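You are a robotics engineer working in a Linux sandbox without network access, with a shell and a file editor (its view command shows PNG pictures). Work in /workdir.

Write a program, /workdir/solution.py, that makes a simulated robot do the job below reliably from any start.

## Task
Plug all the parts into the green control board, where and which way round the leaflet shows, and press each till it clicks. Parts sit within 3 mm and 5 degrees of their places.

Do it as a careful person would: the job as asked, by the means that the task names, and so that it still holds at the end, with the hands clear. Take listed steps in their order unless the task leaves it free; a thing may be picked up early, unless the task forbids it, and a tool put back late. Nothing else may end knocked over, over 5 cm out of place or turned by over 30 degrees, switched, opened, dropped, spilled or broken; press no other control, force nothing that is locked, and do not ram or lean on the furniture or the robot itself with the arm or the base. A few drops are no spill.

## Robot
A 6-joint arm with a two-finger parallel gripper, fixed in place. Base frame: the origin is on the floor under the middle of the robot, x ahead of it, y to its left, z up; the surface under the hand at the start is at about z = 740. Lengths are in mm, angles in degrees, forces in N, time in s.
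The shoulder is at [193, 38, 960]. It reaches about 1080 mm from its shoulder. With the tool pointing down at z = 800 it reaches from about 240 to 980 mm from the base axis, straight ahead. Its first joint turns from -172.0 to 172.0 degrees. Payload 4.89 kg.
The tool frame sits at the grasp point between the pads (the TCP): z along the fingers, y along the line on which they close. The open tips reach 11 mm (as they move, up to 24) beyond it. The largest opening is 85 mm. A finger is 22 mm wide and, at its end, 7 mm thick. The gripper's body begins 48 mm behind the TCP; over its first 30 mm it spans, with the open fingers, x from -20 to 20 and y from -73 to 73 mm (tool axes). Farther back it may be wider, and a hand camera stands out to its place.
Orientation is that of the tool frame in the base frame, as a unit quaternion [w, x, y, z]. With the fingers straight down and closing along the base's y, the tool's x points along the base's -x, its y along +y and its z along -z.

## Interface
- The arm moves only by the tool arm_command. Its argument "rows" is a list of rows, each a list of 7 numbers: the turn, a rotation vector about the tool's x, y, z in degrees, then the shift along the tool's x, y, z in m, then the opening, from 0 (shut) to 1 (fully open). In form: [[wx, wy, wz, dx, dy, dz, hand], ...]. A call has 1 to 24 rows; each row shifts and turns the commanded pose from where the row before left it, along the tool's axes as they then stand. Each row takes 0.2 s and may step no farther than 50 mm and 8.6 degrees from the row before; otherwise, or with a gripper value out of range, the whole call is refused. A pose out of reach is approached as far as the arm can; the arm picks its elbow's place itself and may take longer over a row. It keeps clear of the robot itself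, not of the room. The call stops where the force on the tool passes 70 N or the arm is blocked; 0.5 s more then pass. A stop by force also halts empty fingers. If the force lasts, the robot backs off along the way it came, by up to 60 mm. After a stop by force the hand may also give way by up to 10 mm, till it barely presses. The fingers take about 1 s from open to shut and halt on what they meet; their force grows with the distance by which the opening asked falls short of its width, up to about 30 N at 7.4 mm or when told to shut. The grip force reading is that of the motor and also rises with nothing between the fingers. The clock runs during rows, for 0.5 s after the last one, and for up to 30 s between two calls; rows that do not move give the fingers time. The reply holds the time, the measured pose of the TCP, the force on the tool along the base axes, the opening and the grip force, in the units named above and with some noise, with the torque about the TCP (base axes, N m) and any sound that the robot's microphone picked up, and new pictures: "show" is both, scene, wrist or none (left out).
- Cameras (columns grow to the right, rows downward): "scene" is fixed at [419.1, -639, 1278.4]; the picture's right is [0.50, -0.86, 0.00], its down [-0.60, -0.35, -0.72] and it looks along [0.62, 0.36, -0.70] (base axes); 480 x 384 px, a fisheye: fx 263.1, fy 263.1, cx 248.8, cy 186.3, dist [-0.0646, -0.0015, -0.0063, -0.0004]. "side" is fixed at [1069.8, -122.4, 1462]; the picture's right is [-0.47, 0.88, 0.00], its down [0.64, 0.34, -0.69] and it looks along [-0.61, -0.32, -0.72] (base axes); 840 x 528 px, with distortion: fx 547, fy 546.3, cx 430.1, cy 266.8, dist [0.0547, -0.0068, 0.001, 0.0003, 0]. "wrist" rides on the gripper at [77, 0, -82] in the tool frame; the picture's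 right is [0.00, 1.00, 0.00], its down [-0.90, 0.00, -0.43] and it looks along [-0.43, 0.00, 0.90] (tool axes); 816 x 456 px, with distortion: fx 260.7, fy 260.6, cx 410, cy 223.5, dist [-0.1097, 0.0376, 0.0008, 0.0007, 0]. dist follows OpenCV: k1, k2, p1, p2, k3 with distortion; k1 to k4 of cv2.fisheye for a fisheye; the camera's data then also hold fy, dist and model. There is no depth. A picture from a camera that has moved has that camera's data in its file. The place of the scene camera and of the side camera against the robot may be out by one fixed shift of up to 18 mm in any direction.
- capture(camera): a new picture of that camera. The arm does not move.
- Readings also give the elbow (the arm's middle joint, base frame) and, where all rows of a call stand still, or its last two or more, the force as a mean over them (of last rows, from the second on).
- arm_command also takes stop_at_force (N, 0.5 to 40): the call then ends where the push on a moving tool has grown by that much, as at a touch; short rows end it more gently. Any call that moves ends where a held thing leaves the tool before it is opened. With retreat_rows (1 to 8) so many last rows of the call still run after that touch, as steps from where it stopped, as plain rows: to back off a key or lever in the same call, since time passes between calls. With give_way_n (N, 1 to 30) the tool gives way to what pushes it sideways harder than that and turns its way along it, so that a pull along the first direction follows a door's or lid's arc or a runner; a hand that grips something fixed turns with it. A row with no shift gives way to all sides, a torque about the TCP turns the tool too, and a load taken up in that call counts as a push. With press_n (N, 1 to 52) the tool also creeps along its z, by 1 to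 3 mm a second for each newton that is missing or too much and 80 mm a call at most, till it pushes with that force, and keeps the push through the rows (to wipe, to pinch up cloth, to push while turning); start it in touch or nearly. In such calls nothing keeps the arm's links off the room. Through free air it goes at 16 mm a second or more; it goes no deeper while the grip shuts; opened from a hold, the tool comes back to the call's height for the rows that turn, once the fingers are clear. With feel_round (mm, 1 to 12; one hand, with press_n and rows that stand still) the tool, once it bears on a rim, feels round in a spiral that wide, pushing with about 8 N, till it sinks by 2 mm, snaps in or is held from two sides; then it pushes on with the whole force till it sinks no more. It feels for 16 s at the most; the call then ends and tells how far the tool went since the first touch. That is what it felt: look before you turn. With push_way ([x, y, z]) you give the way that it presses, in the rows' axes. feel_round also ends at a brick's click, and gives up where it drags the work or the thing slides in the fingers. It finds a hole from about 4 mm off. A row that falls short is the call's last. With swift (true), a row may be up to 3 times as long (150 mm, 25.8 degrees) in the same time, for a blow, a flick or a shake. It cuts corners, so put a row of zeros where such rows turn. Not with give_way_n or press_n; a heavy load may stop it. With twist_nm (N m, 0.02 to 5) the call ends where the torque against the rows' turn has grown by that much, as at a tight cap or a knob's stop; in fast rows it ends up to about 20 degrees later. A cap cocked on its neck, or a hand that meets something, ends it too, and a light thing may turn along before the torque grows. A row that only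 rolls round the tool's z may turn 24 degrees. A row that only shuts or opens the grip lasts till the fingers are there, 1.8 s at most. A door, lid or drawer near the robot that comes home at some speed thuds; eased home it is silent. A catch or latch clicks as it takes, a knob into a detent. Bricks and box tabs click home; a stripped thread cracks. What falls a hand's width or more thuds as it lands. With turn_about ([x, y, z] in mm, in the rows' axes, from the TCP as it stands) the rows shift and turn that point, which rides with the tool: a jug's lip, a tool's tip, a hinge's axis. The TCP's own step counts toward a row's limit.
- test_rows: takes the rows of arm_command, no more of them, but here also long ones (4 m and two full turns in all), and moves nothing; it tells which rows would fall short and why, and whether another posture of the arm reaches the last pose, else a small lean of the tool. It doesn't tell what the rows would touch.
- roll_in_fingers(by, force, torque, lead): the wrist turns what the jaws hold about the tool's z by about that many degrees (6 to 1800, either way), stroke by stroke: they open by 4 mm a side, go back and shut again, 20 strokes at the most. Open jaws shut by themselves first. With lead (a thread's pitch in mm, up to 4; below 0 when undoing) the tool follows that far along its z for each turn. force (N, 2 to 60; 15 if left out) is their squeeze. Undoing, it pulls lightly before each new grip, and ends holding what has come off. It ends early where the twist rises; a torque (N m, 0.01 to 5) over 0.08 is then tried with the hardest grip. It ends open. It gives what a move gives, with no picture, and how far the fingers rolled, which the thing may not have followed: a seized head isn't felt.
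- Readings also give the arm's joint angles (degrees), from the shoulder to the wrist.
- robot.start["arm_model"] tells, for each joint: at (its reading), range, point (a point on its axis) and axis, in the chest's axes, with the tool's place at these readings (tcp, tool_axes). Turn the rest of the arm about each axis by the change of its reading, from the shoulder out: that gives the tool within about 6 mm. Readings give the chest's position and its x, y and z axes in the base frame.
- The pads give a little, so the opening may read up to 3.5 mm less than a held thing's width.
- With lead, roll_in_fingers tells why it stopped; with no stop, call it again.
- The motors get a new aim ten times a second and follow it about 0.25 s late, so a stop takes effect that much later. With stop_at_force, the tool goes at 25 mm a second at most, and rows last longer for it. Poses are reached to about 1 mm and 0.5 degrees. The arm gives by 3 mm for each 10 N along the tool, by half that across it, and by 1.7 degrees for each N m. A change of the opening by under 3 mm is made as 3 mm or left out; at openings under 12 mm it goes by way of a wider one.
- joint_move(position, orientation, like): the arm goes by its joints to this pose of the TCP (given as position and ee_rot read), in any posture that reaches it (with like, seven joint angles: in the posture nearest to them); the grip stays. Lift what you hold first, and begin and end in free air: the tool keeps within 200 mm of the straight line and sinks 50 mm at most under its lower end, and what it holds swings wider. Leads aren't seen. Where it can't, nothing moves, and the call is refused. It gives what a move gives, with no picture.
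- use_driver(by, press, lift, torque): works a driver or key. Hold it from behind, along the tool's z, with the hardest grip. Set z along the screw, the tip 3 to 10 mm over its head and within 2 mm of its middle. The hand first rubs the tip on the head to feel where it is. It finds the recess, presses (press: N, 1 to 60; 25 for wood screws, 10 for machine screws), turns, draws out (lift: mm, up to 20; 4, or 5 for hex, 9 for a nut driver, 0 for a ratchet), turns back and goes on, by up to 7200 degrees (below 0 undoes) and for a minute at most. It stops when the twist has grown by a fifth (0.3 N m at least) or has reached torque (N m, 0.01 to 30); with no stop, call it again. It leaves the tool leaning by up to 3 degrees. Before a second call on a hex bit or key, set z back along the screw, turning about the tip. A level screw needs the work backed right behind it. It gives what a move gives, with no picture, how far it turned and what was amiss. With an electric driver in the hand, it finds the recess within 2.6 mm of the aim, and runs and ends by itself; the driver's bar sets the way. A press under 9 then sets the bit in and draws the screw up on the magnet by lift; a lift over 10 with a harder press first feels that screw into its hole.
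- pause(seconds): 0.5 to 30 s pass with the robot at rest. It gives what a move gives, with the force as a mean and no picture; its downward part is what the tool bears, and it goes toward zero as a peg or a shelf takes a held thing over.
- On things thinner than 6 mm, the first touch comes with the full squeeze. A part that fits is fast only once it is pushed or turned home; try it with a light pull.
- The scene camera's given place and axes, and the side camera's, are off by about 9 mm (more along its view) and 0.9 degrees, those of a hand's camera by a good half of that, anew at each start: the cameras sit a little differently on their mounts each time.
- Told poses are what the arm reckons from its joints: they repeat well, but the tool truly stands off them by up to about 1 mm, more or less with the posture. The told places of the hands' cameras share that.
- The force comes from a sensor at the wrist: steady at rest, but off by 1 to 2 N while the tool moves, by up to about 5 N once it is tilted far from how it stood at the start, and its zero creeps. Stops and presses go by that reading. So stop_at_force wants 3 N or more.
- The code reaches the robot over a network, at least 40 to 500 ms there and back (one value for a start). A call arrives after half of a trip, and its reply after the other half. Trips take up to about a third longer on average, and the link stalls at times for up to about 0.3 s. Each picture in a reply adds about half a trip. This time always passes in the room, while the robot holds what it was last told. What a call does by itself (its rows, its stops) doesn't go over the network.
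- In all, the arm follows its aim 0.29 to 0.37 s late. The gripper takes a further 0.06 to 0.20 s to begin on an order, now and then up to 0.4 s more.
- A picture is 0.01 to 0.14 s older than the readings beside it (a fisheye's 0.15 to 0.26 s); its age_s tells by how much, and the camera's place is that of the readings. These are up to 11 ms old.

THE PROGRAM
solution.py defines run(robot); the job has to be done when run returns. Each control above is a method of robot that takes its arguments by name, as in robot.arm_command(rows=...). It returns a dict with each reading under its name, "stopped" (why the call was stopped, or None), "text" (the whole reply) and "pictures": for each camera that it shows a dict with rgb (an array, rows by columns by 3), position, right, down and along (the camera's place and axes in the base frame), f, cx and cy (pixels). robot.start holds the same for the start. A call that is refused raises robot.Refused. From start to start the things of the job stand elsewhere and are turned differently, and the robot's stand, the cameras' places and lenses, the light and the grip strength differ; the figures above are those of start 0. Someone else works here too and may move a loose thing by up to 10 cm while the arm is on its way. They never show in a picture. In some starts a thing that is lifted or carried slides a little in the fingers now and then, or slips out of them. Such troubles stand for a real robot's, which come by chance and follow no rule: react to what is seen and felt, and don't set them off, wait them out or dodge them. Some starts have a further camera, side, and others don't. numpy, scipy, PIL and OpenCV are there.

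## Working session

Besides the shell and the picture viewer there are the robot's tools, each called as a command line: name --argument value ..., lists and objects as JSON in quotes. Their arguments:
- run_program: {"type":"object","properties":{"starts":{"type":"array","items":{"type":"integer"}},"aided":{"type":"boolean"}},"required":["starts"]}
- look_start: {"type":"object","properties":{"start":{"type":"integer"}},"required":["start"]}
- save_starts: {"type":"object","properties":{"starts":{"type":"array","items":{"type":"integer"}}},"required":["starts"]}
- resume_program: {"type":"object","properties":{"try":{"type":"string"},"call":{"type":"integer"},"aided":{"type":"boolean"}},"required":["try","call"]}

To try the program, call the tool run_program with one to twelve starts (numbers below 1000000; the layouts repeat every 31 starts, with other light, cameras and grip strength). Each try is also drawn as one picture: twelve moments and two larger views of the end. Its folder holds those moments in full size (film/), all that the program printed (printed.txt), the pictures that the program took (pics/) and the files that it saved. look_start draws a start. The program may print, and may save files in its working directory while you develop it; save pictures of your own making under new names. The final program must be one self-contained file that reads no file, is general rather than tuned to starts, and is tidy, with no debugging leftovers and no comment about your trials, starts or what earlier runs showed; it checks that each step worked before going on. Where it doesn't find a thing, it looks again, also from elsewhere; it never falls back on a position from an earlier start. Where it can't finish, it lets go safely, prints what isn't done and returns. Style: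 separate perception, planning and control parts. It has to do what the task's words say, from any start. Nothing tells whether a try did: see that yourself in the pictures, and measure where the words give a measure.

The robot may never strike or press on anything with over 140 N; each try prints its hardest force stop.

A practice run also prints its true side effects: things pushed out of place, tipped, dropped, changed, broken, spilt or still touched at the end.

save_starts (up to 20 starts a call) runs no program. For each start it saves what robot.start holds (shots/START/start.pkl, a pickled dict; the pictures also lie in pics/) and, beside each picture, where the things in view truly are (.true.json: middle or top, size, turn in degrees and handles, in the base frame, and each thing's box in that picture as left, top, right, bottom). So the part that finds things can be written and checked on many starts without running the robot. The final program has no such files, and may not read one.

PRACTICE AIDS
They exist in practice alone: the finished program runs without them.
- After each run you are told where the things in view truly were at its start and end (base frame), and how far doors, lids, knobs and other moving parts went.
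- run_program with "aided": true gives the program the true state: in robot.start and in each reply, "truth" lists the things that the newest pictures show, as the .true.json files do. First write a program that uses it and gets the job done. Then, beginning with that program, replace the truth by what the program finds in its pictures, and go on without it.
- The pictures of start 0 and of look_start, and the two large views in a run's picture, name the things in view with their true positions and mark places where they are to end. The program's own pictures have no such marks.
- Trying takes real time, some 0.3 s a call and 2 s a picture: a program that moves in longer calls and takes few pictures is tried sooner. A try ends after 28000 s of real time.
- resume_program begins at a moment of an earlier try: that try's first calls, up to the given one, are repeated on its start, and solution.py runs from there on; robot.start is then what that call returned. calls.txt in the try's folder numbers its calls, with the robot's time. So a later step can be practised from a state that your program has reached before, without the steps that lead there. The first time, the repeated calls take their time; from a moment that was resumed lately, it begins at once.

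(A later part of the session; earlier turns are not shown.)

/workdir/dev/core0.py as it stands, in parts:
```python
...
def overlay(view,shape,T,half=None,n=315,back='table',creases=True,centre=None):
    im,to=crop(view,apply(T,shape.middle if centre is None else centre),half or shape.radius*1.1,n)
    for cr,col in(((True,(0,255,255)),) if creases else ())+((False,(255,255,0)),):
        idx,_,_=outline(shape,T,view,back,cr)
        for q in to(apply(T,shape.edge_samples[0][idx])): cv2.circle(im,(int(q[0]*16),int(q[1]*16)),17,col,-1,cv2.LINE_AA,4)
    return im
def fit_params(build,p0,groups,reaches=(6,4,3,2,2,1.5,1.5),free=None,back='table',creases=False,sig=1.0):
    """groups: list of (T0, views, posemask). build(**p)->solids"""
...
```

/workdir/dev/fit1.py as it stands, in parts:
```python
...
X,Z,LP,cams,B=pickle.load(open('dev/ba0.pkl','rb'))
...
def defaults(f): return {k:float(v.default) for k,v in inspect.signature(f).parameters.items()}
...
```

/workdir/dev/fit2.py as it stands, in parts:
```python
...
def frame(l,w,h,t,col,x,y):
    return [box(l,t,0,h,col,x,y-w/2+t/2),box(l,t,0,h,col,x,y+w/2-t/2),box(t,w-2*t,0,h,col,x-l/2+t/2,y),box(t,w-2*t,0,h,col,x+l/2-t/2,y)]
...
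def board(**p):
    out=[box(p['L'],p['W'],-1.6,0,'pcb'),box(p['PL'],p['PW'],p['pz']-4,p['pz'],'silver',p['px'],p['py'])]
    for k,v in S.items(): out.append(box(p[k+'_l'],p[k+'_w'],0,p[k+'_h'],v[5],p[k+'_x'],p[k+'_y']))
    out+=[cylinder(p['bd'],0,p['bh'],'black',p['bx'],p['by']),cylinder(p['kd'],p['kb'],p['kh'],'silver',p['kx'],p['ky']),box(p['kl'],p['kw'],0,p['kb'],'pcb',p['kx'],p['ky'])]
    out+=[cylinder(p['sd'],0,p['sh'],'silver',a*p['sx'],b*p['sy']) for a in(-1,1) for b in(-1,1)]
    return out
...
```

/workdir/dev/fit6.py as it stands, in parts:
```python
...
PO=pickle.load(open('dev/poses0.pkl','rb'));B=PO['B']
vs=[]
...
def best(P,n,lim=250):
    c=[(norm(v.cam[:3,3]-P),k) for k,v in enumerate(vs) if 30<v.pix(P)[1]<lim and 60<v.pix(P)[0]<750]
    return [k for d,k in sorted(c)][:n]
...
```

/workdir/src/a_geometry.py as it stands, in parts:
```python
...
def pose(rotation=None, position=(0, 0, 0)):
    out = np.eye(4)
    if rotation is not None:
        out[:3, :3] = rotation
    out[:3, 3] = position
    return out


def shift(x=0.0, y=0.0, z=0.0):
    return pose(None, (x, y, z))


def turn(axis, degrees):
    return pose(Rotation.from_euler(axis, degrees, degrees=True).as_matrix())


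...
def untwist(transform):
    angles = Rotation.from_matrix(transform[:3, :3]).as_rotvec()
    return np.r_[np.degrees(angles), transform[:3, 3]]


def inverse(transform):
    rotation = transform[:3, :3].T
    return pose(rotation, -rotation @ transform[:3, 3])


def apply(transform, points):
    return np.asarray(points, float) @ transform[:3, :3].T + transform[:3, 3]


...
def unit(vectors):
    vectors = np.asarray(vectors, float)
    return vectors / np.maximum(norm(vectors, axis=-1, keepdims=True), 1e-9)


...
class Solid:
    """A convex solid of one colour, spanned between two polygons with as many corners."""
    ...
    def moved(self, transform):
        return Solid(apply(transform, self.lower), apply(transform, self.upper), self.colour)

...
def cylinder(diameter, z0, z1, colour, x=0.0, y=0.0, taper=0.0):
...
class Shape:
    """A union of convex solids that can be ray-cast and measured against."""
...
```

View /workdir/pics/m.png

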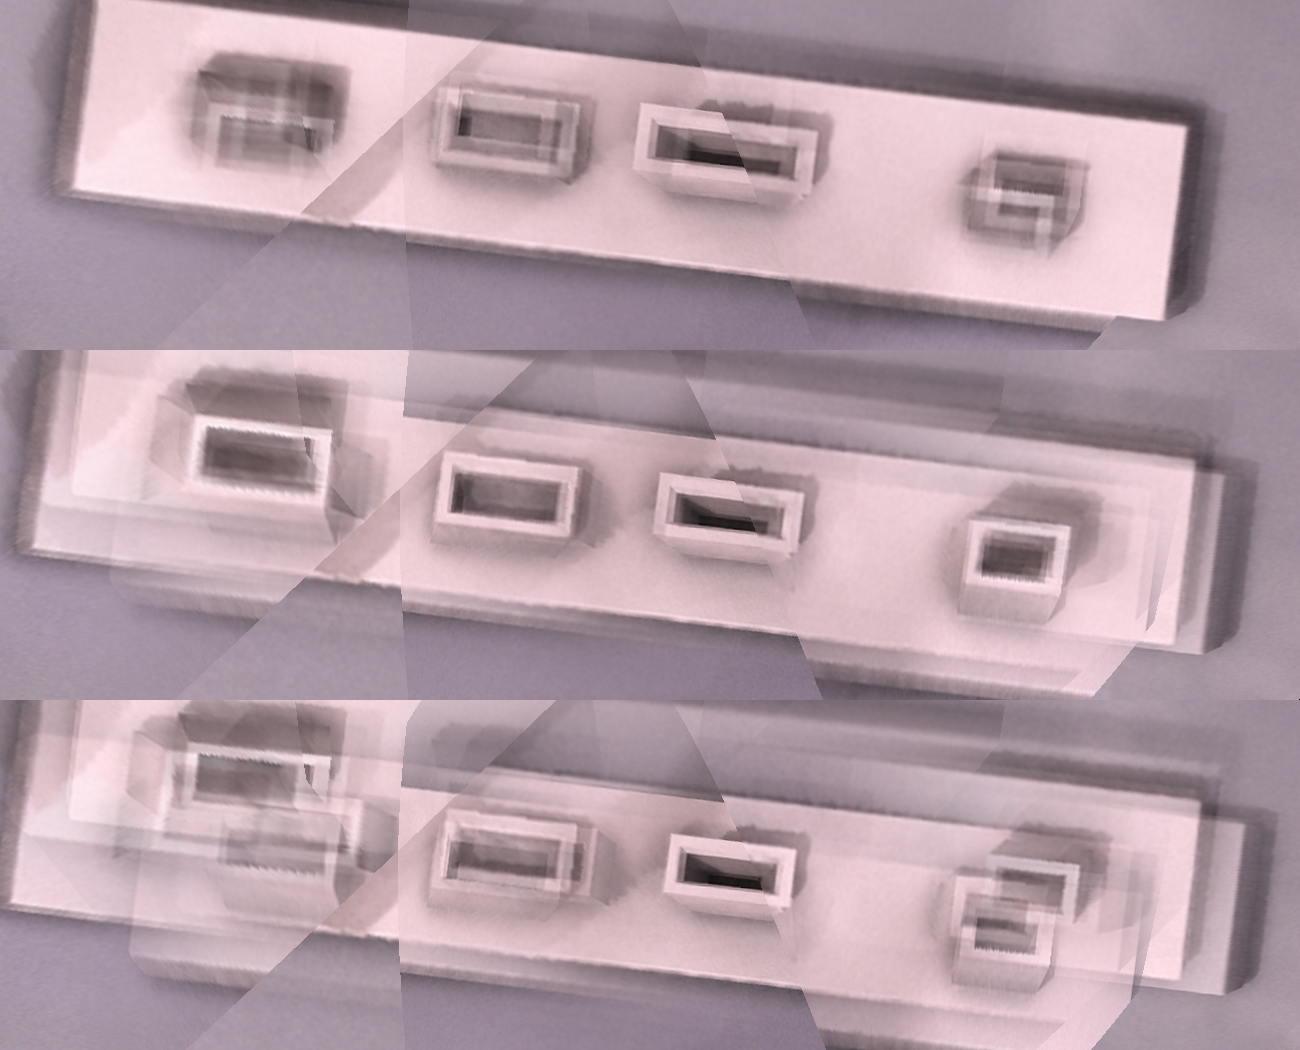

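```bash
cd /workdir; cat > dev/fit7.py <<'E'
exec(open('/workdir/dev/fit6.py').read().split("# ortho")[0])
def knob(D=19,H=17,c=1): return [cylinder(D,0,H-c,'yellow'),cylinder(D,H-c,H,'yellow',taper=-c)]
P=np.array([462,-608,749.])
p,Ts=fit_params(knob,defaults(knob),[(shift(462,-608,740.9),[vs[k] for k in best(P,10)],np.array([.001,.001,.001,3,3,3]))]);print(Ts[0][:3,3]);PO[13]=Ts[0]
def holder(L=220,W=40,t=5,x1=-72.5,x2=-22,x3=22,x4=79,l1=21,w1=8.5,l3=20,w3=6.5,l4=13.5,w4=7.5,h1=12,h3=16,h4=12,y=0,y4=0):
    out=[box(L,W,0,t,'white')]
    for x,l,w,h,yy in((x1,l1,w1,h1,y),(x2,l1,w1,h1,y),(x3,l3,w3,h3,y),(x4,l4,w4,h4,y4)):
        out+=[box(l+6,w+6,t,h,'white',x,yy),box(l,w,h,h+.05,'table',x,yy)]
    return out
V=[vs[k] for k in set(best(apply(B,[-60,-163,-10]),8)+best(apply(B,[50,-163,-10]),8)+best(apply(B,[0,-163,-10]),8))]
p,Ts=fit_params(holder,defaults(holder),[(B@shift(-6,-162,-18)@turn('z',-6.7),V,np.array([.001,.001,3,3,3,1]))],reaches=(5,4,3,2,2,1.5,1.5),sig=2);print(untwist(inverse(B)@Ts[0]))
PO['H']=Ts[0];pickle.dump(PO,open('dev/poses0.pkl','wb'))
sh=Shape(holder(**p))
cv2.imwrite('pics/m.png',np.hstack([overlay(vs[k],sh,Ts[0],half=50,n=630,creases=True,centre=c) for k,c in((73,[-45,0,8]),(54,[50,0,8]),(53,[50,0,8]))])[...,::-1])
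E
python3 dev/fit7.py
```

```text
med 0.26775 {'D': 19.55, 'H': 16.44, 'c': 1.34}
[ 462.13920853 -608.00915635  741.42702814]
med 0.009000000000000001 {'L': 218.52, 'W': 39.33, 't': 4.52, 'x1': -74.67, 'x2': -24.78, 'x3': 19.84, 'x4': 77.7, 'l1': 21.02, 'w1': 8.05, 'l3': 20.73, 'w3': 7.15, 'l4': 14.2, 'w4': 8.2, 'h1': 9.89, 'h3': 15.15, 'h4': 10.73, 'y': -0.04, 'y4': 0.0}
[-6.37985993e-03  3.03053025e-02 -6.99368328e+00 -4.04349719e+00
 -1.61460019e+02 -1.75326392e+01]
```

View /workdir/pics/m.png

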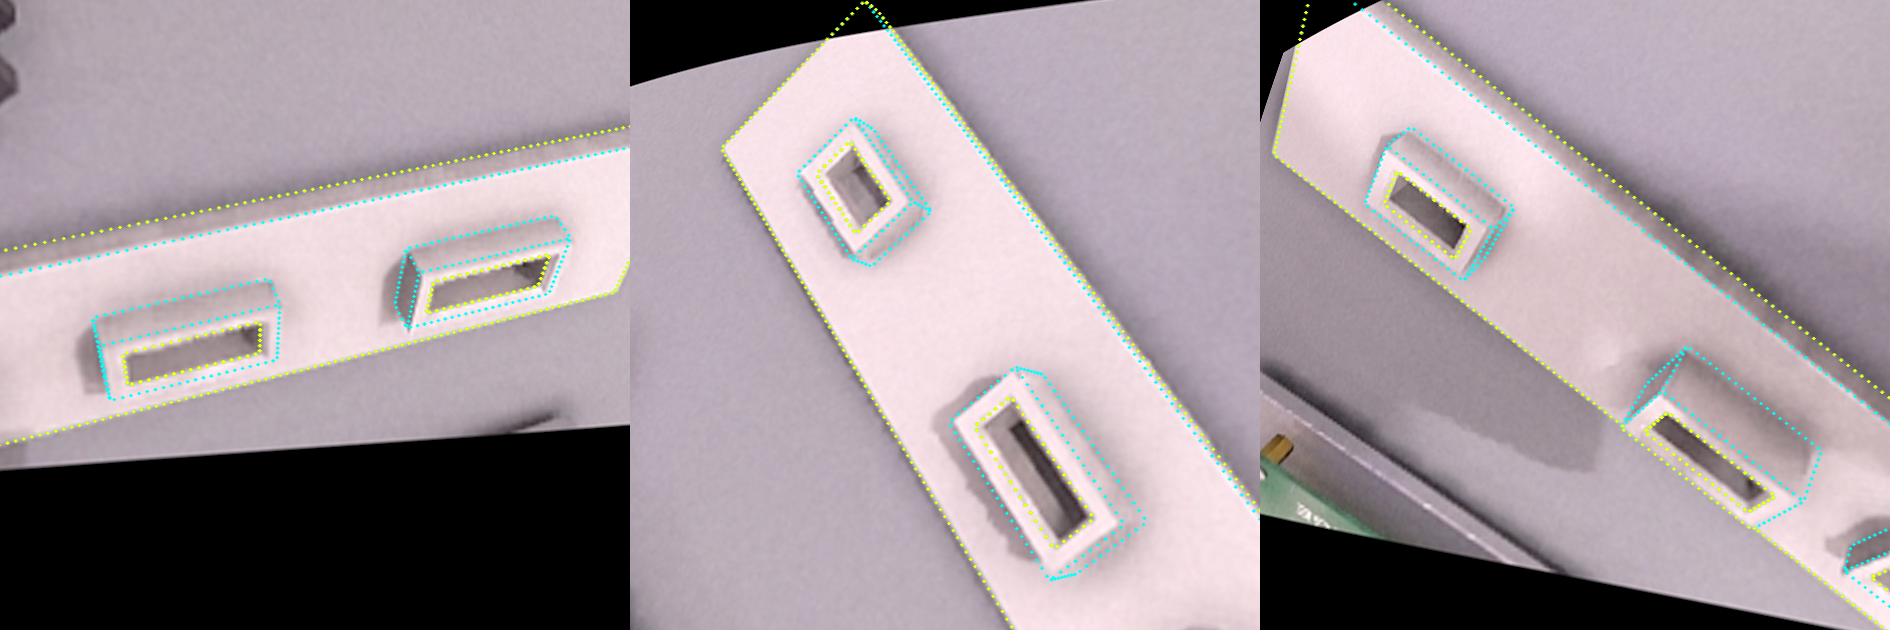

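```bash
cd /workdir; python3 -c "
import cv2,numpy as np
ims=[cv2.resize(cv2.imread(f'pics/leaf{i}.png'),(450,338),interpolation=cv2.INTER_AREA) for i in range(15)]
for i,m in enumerate(ims): cv2.putText(m,str(i),(5,30),0,1,(0,0,255),2)
ims.append(ims[0]*0)
cv2.imwrite('pics/m.png',np.vstack([np.hstack(ims[i:i+4]) for i in range(0,16,4)]))"
```

```text
(no output)
```

View /workdir/pics/m.png

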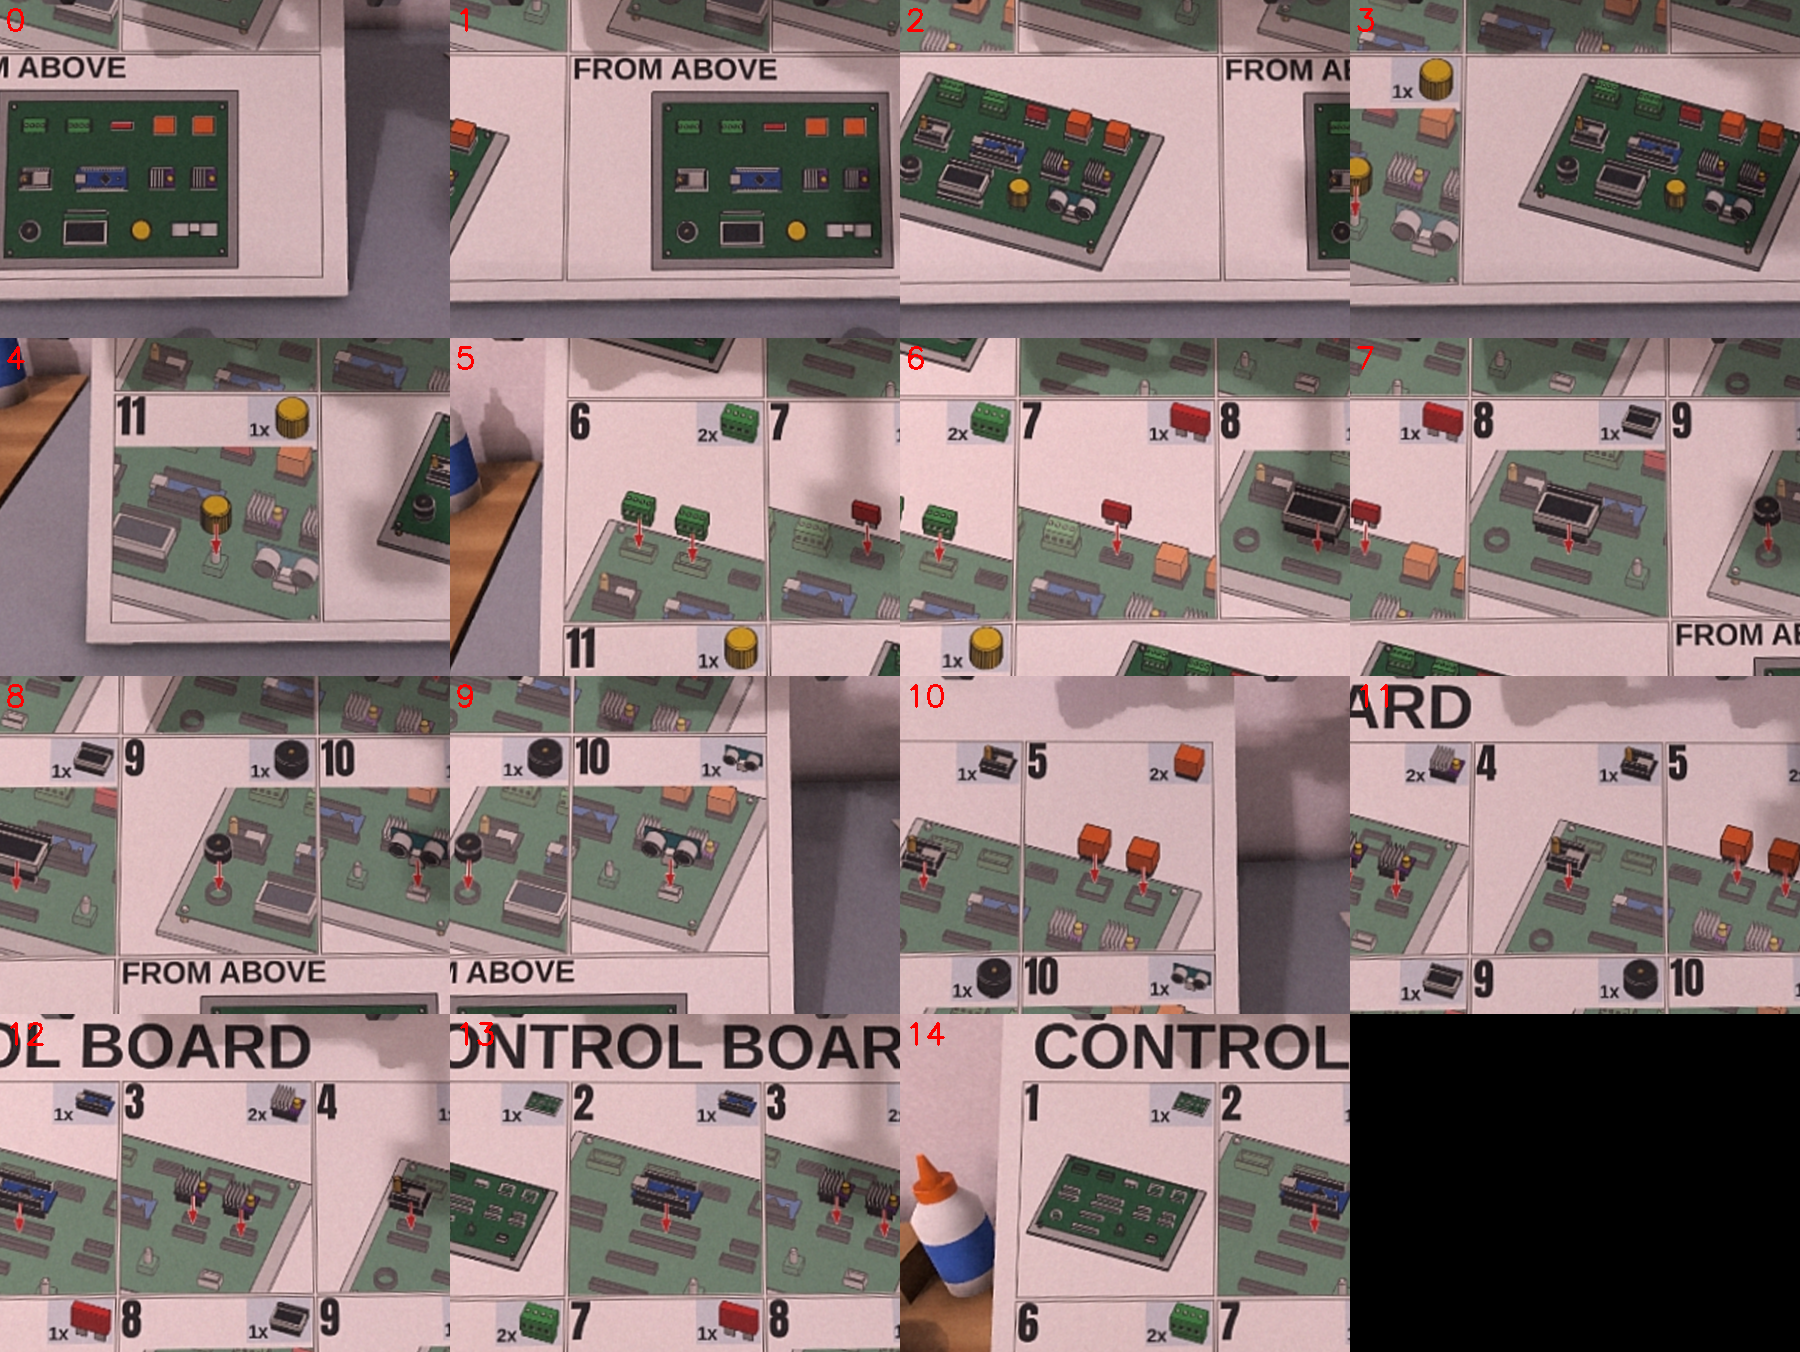

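```bash
cd /workdir; cat > src/0_head.py <<'E'
"""Plug the thirteen parts into the control board, in the order and the way round of the leaflet.

The parts of this file build on each other from top to bottom:

  Geometry    poses, convex solids and the camera's lens
  Models      the parts, the board, the holder, the leaflet and the hand, as solids
  Perception  finds those models in pictures of the wrist camera, and calibrates that camera
  Planning    arm kinematics, grasps, regrasps, viewpoints and paths
  Control     moves the arm, and carries out the job with a check after every step

Lengths are in mm and angles in degrees. A pose is a 4 x 4 matrix.
"""

from dataclasses import dataclass, field
from functools import cache, cached_property
from itertools import product

import cv2
import numpy as np
from numpy.linalg import norm
from scipy.spatial import ConvexHull
from scipy.spatial.transform import Rotation


E
cat > src/b_models.py <<'E'


# ======================================================================================
# Models: what the things of the job look like, and where the leaflet puts them
# ======================================================================================

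PALETTE = {  # under a light in which the bench top reads (120, 120, 120)
    "table": (120, 120, 120), "wood": (150, 100, 60), "pcb": (25, 88, 48),
    "black": (33, 33, 34), "white": (195, 195, 188), "silver": (160, 160, 160),
    "orange": (210, 95, 33), "red": (195, 35, 33), "green": (50, 135, 62),
    "teal": (35, 130, 135), "yellow": (185, 155, 33), "gold": (155, 120, 38),
    "blue": (20, 55, 110), "purple": (88, 35, 110), "screen": (25, 28, 43)}
COLOURS = list(PALETTE)

BENCH_HEIGHT = 740.0     # a first guess; it is measured along with the board
BOARD_HEIGHT = 18.0      # of the circuit board's top over the bench
RIM_HEIGHT = 7.6         # of the highest sockets over the circuit board
WORK_RADIUS = 430.0      # loose parts are looked for this far round the board


@dataclass(eq=False)
class Kind:
    """A kind of part. Its frame has the board's axes when seated, and the origin at its foot."""

    name: str
    solids: list
    seats: list               # origins in the board's frame
    mark: tuple               # colours of which at least one shows from any side
    symmetry: int = 1         # so many turns about z look and fit the same
    entry: float = 7.0        # it first meets its socket this far above its seat
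    pockets: tuple = ()       # origins in the holder's frame

    @cached_property
    def shape(self):
        return Shape(self.solids)

    @cached_property
    def twins(self):
        return [turn("z", 360 * step / self.symmetry) for step in range(self.symmetry)]

    @cached_property
    def mass_centre(self):
        volumes = [ConvexHull(solid.corners).volume for solid in self.solids]
        return np.average([solid.corners.mean(0) for solid in self.solids], 0, volumes)

    @cached_property
    def rests(self):
        """The ways it can lie on the plane z = 0: (pose, tilt that tips it over), best first."""
        corners = self.shape.corners - self.mass_centre
        found = []
        for *down, offset in ConvexHull(corners).equations:
            rotation = Rotation.align_vectors([(0, 0, -1)], [down])[0].as_matrix()
            lying = corners @ rotation.T
            footprint = ConvexHull(lying[lying[:, 2] < offset + 0.15, :2], qhull_options="QJ")
            tipping = np.degrees(np.arctan2(-footprint.equations[:, 2].max(), -offset))
            found.append((shift(z=-offset) @ pose(rotation) @ shift(*-self.mass_centre), tipping))
        rests = []
        for rest, tipping in sorted(found, key=lambda item: -item[1]):
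            if tipping > 4 and all((rest @ twin)[2, :3] @ other[2, :3] < 0.99
                                   for other, _ in rests for twin in self.twins):
                rests.append((rest, tipping))
        return rests


def module(length, width, colour, rail, rail_y):
    """A small circuit board on two rails; the back one is the shorter, which keys it."""
    return [box(length, width, 8.5, 10.1, colour), box(rail, 1.8, 0, 8.5, "black", y=-rail_y),
            box(rail - 5, 1.8, 0, 8.5, "black", y=rail_y)]


def eye(x):
    return cylinder(16, -5.4, 7, "silver").moved(shift(x, 0, 18.5) @ turn("x", 90))


KINDS = [  # in the order of the leaflet's steps
    Kind("processor module", [
        *module(45.7, 19.7, "blue", 42.4, 8.2), box(9.7, 8.7, 10.1, 15.2, "silver", x=-19.7),
        *[box(37.8, 2.4, 10.1, 18.3, "black", y=y) for y in (-8.6, 8.6)],
        cylinder(3, 10.1, 12.3, "white", x=15),
        box(7.9, 7.9, 10.1, 11.1, "black").moved(shift(3) @ turn("z", 45))],
        seats=[(-14, 0, 0)], mark=("blue", "black")),
    Kind("motor driver", [
        *module(23.7, 17.8, "purple", 20.4, 7.2), box(13.9, 17, 10.1, 21, "silver", x=-4),
        cylinder(6.3, 10.1, 16.8, "yellow", x=7.9)],
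        seats=[(40, 0, 0), (78, 0, 0)], mark=("purple",)),
    Kind("radio module", [
        *module(29.7, 17.8, "black", 26.4, 7.2), cylinder(5.9, 10.1, 25.6, "gold", x=-10),
        *[box(21.8, 2.2, 10.1, 18, "black", y=y) for y in (-7.8, 7.8)],
        box(11.5, 11.7, 10.1, 12.8, "silver", x=4)],
        seats=[(-74, 0, 0)], mark=("black",)),
    Kind("relay", [box(18.8, 15.2, 6.6, 22.3, "orange"), box(17, 13, 0, 6.6, "black")],
         seats=[(42, 48, 0), (78, 48, 0)], mark=("orange",), symmetry=2),
    Kind("terminal block", [
        box(20.6, 12.7, 8.2, 19.7, "green"), box(20, 7.1, 0, 8.2, "green"),
        *[box(2.9, 0.2, 11.7, 14.6, "black", x, -6.3) for x in (-7.5, -2.5, 2.5, 7.5)]],
        seats=[(-76, 48, 0), (-36, 48, 0)], mark=("green",), entry=8.5,
        pockets=((-75, 0, 5), (-25, 0, 5))),
    Kind("blade fuse", [
        box(18.8, 4.7, 7, 19.7, "red"), *[box(5.3, 0.8, 0, 7, "silver", x) for x in (-4.65, 4.65)]],
        seats=[(3, 48, 0)], mark=("red",), symmetry=2, pockets=((20, 0, 5),)),
    Kind("display module", [
        *module(39.6, 29.6, "pcb", 36.4, 13.2), box(39.5, 21.6, 10.1, 18.5, "white", y=-4),
        box(34, 17, 18.5, 18.6, "screen", y=-4), box(39.6, 2.4, 10.1, 18.3, "black", y=13.6)],
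        seats=[(-28, -44, 0)], mark=("black", "screen", "pcb")),
    Kind("buzzer", [
        cylinder(18.8, 6, 16.8, "black"), cylinder(13, 0, 6, "black"),
        cylinder(3, 16.8, 16.9, "gold")],
        seats=[(-78, -46, 0)], mark=("black",), symmetry=20),
    Kind("distance sensor", [
        box(45, 1.5, 8.5, 28.6, "teal", y=6.1), box(12, 5.4, 0, 12, "white", y=1.5),
        eye(-13), eye(13)],
        seats=[(70, -46, 0)], mark=("teal",), entry=8.5, pockets=((78, -1.5, 5),)),
    Kind("speed knob", [
        cylinder(19.3, 0, 15.7, "yellow"), cylinder(19.3, 15.7, 16.9, "yellow", taper=-1.2)],
        seats=[(22, -46, 8)], mark=("yellow",), symmetry=20, entry=13.0)]

BOARD = Shape([
    box(200, 140, -1.6, 0, "pcb"), box(220, 160, -BOARD_HEIGHT, -11, "silver"),
    *[box(24.2, 11.2, 0, 7.6, "green", x, 48) for x in (-76, -36)],
    *[box(21, 17.1, 0, 6, "black", x, 48) for x in (42, 78)],
    *[box(length - 2.5 * (1 + side), 5.8, 0, 6, "black", x, y + side * rail_y)
      for x, y, length, rail_y in ((-74, 0, 30.3, 7.2), (-14, 0, 46.3, 8.2), (40, 0, 24.3, 7.2),
                                   (78, 0, 24.3, 7.2), (-28, -44, 40.3, 13.2))
      for side in (-1, 1)],
    box(21.2, 7.7, 0, 6.6, "black", 3, 48), box(16.3, 9.5, 0, 7.6, "white", 70, -44.5),
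    cylinder(17, 0, 5.5, "black", -78, -46), box(12, 12, 0, 7, "pcb", 22, -46),
    cylinder(6, 7, 19.5, "silver", 22, -46),
    *[cylinder(5.5, 0, 2, "silver", x, y) for x in (-95, 95) for y in (-65, 65)]], spacing=4)

LABELS = [  # the white print on the board: text and middle
    ("MOTOR", -75.70, 32.52), ("MOTOR", -35.90, 32.52), ("FUSE", 3.00, 32.48),
    ("RELAY", 41.78, 32.39), ("RELAY", 77.55, 32.39), ("RADIO", -73.79, -15.22),
    ("CPU", -14.10, -15.24), ("DRIVER", 39.69, -15.13), ("DRIVER", 77.45, -15.14),
    ("BUZZER", -77.72, -60.70), ("SPEED", 21.74, -62.33), ("RANGE", 69.41, -58.78)]

HOLDER = Shape([box(219, 39.5, 0, 5, "white")] + [
    solid for x, length, width, top in ((-75, 21, 8, 10.6), (-25, 21, 8, 10.6),
                                        (20, 20.7, 7.1, 15.8), (78, 14.2, 8.2, 11.2))
    for solid in (box(length + 6, width + 6, 5, top, "white", x),
                  box(length, width, top, top + 0.05, "table", x))], spacing=2.5)

# The leaflet's frame: the middle of its lower edge, with y pointing away from the board.
LEAFLET_WIDTH, LEAFLET_TOP = 420.0, 270.0
LEAFLET = [box(LEAFLET_WIDTH + 30, 300, 0, 10 * step + 10, "white", y=146 + 5 * step)
           for step in range(int(LEAFLET_TOP / 10))]
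NEIGHBOURS = [  # room left for whatever stands beside and behind it, and for the wall
    *[box(500, 400, 0, 70, "table", x, -200) for x in (-650, 650)],
    *[box(600, 400, 0, LEAFLET_TOP, "table", x, 230) for x in (-620, 620)],
    box(1900, 400, 0, 2000, "table", y=480)]

CAMERA = pose(np.array([(0, 1, 0), (-0.902, 0, -0.4317), (-0.4317, 0, 0.902)]).T, (77.4, 0, -82))
FULL_OPENING = 85.0
PAD_WIDTH, PAD_LENGTH = 22.0, 37.5


def fingertip(opening):
    """How far the tips reach beyond the TCP: the fingers swing on an arc."""
    return np.sqrt(57.5 ** 2 - (np.asarray(opening) / 2 - 5.7) ** 2) - 33.2


def finger(opening):
    """The finger on the side of the tool's +y, with its links."""
    def link(start, end, width, thickness):
        across = unit(np.subtract(end, start))[::-1] * (1, -1) * thickness / 2
        ring = np.array([start - across, start + across, end + across, end - across])
        return Solid(*[np.c_[np.full(4, x), ring] for x in (-width / 2, width / 2)], "black")

    y, z = opening / 2, fingertip(opening)
    return [box(PAD_WIDTH, 6.6, z - PAD_LENGTH, z, "black", y=y + 3.3),
            link((y + 10, z - 7), (y + 10, z - 40), 14, 8),
            link((y + 7, z - 46), (y + 31, z - 51), 27, 13),
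            link((13.2, -77.5), (y + 7.5, z - 44.5), 39, 12),
            link((y + 25.5, z - 51), (0.17 * y + 55, -63 - 0.56 * y), 27, 12)]


PALM = [box(40, 75, -100, -50, "black"), cylinder(76, -150, -92, "black"),
        box(16, 40, -130, -85, "black", x=-43)]
CAMERA_BODY = box(28, 28, -28, 2, "black").moved(CAMERA)


@dataclass(eq=False)
class Part:
    """A part as it is believed to lie, and the views that showed it there."""

    kind: Kind
    pose: np.ndarray
    views: list = field(default_factory=list)
    quality: float = 0.0

    @property
    def middle(self):
        return apply(self.pose, self.kind.shape.middle)


@dataclass
class Scene:
    """All that is known of the workplace. Poses are in the robot's base frame."""

    board: np.ndarray = None
    leaflet: np.ndarray = None
    holder: np.ndarray = None
    loose: list = field(default_factory=list)
    seated: list = field(default_factory=list)      # (kind, seat)

    @property
    def bench(self):
        """A frame on the bench top, under the board."""
        return self.board @ shift(z=-BOARD_HEIGHT)

    def things(self, without=None):
        """(shape, pose) of the board, the holder and the parts."""
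        things = [(BOARD, self.board)]
        things += [(kind.shape, self.board @ shift(*seat)) for kind, seat in self.seated]
        things += [(part.kind.shape, part.pose) for part in self.loose if part is not without]
        return things + ([] if self.holder is None else [(HOLDER, self.holder)])
E
cat > build.sh <<'E'
#!/bin/sh
cd /workdir; cat src/0_head.py src/[a-z]_*.py > ${1:-dev/lib.py}
E
chmod +x build.sh; ./build.sh; cd dev; python3 -c "
from lib import *
for k in KINDS:
    print(k.name,k.mass_centre.round(1),[(r[2,:3].round(2).tolist(),round(t)) for r,t in k.rests])
"
```

```text
processor module [-1.7 -0.1  9.9] [([-0.0, 0.0, -1.0], 49), ([0.0, 0.0, 1.0], 42), ([0.0, 1.0, -0.01], 8), ([0.0, -1.0, -0.01], 8)]
motor driver [-2.2 -0.1 12.8] [([-0.0, 0.0, -1.0], 32), ([1.0, 0.0, -0.08], 29), ([0.0, 1.0, -0.04], 28), ([0.0, 0.0, 1.0], 28), ([0.0, -1.0, -0.04], 28), ([-0.99, 0.0, -0.1], 8)]
radio module [-0.9 -0.2 10.7] [([0.0, 0.0, 1.0], 37), ([-0.39, 0.0, -0.92], 22), ([0.0, 1.0, 0.0], 14), ([0.0, -1.0, 0.0], 13), ([0.99, 0.0, -0.12], 9), ([-0.89, 0.0, -0.45], 5), ([-0.88, -0.15, 0.45], 5)]
relay [ 0.   0.  11.7] [([-0.0, 0.0, -1.0], 36), ([0.0, 1.0, 0.0], 34), ([0.0, 0.0, 1.0], 29), ([-1.0, 0.0, 0.0], 29)]
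terminal block [-0.  -0.  11.2] [([-0.0, 0.0, -1.0], 37), ([0.0, 1.0, -0.01], 26), ([0.0, -1.0, 0.0], 25), ([0.0, 0.0, 1.0], 18), ([-1.0, 0.0, 0.0], 16), ([1.0, 0.0, 0.0], 16)]
blade fuse [ 0.   0.  12.9] [([0.0, 1.0, 0.0], 68), ([-0.0, 0.0, -1.0], 19), ([-1.0, 0.0, 0.0], 14)]
display module [ 0.  -1.8 12.5] [([-0.0, 0.0, -1.0], 55), ([0.0, 0.0, 1.0], 45), ([0.0, 1.0, 0.0], 17), ([0.0, -1.0, 0.0], 14), ([-1.0, 0.0, -0.01], 12), ([1.0, 0.0, -0.01], 12)]
buzzer [-0.   0.   9.6] [([-0.0, 0.0, -1.0], 52), ([0.0, 0.0, 1.0], 34), ([-0.89, 0.45, 0.0], 9), ([0.8, -0.41, 0.43], 4)]
distance sensor [-0.   0.8 17.1] [([0.0, -1.0, 0.0], 55), ([0.0, 1.0, -0.0], 41), ([0.0, 0.16, -0.99], 30), ([0.0, 0.0, 1.0], 7), ([-0.99, 0.12, 0.0], 6), ([0.99, 0.12, 0.0], 6)]
speed knob [-0.  -0.   8.4] [([0.0, 0.0, 1.0], 49), ([-0.0, 0.0, -1.0], 45), ([-0.89, 0.45, -0.0], 9)]
```

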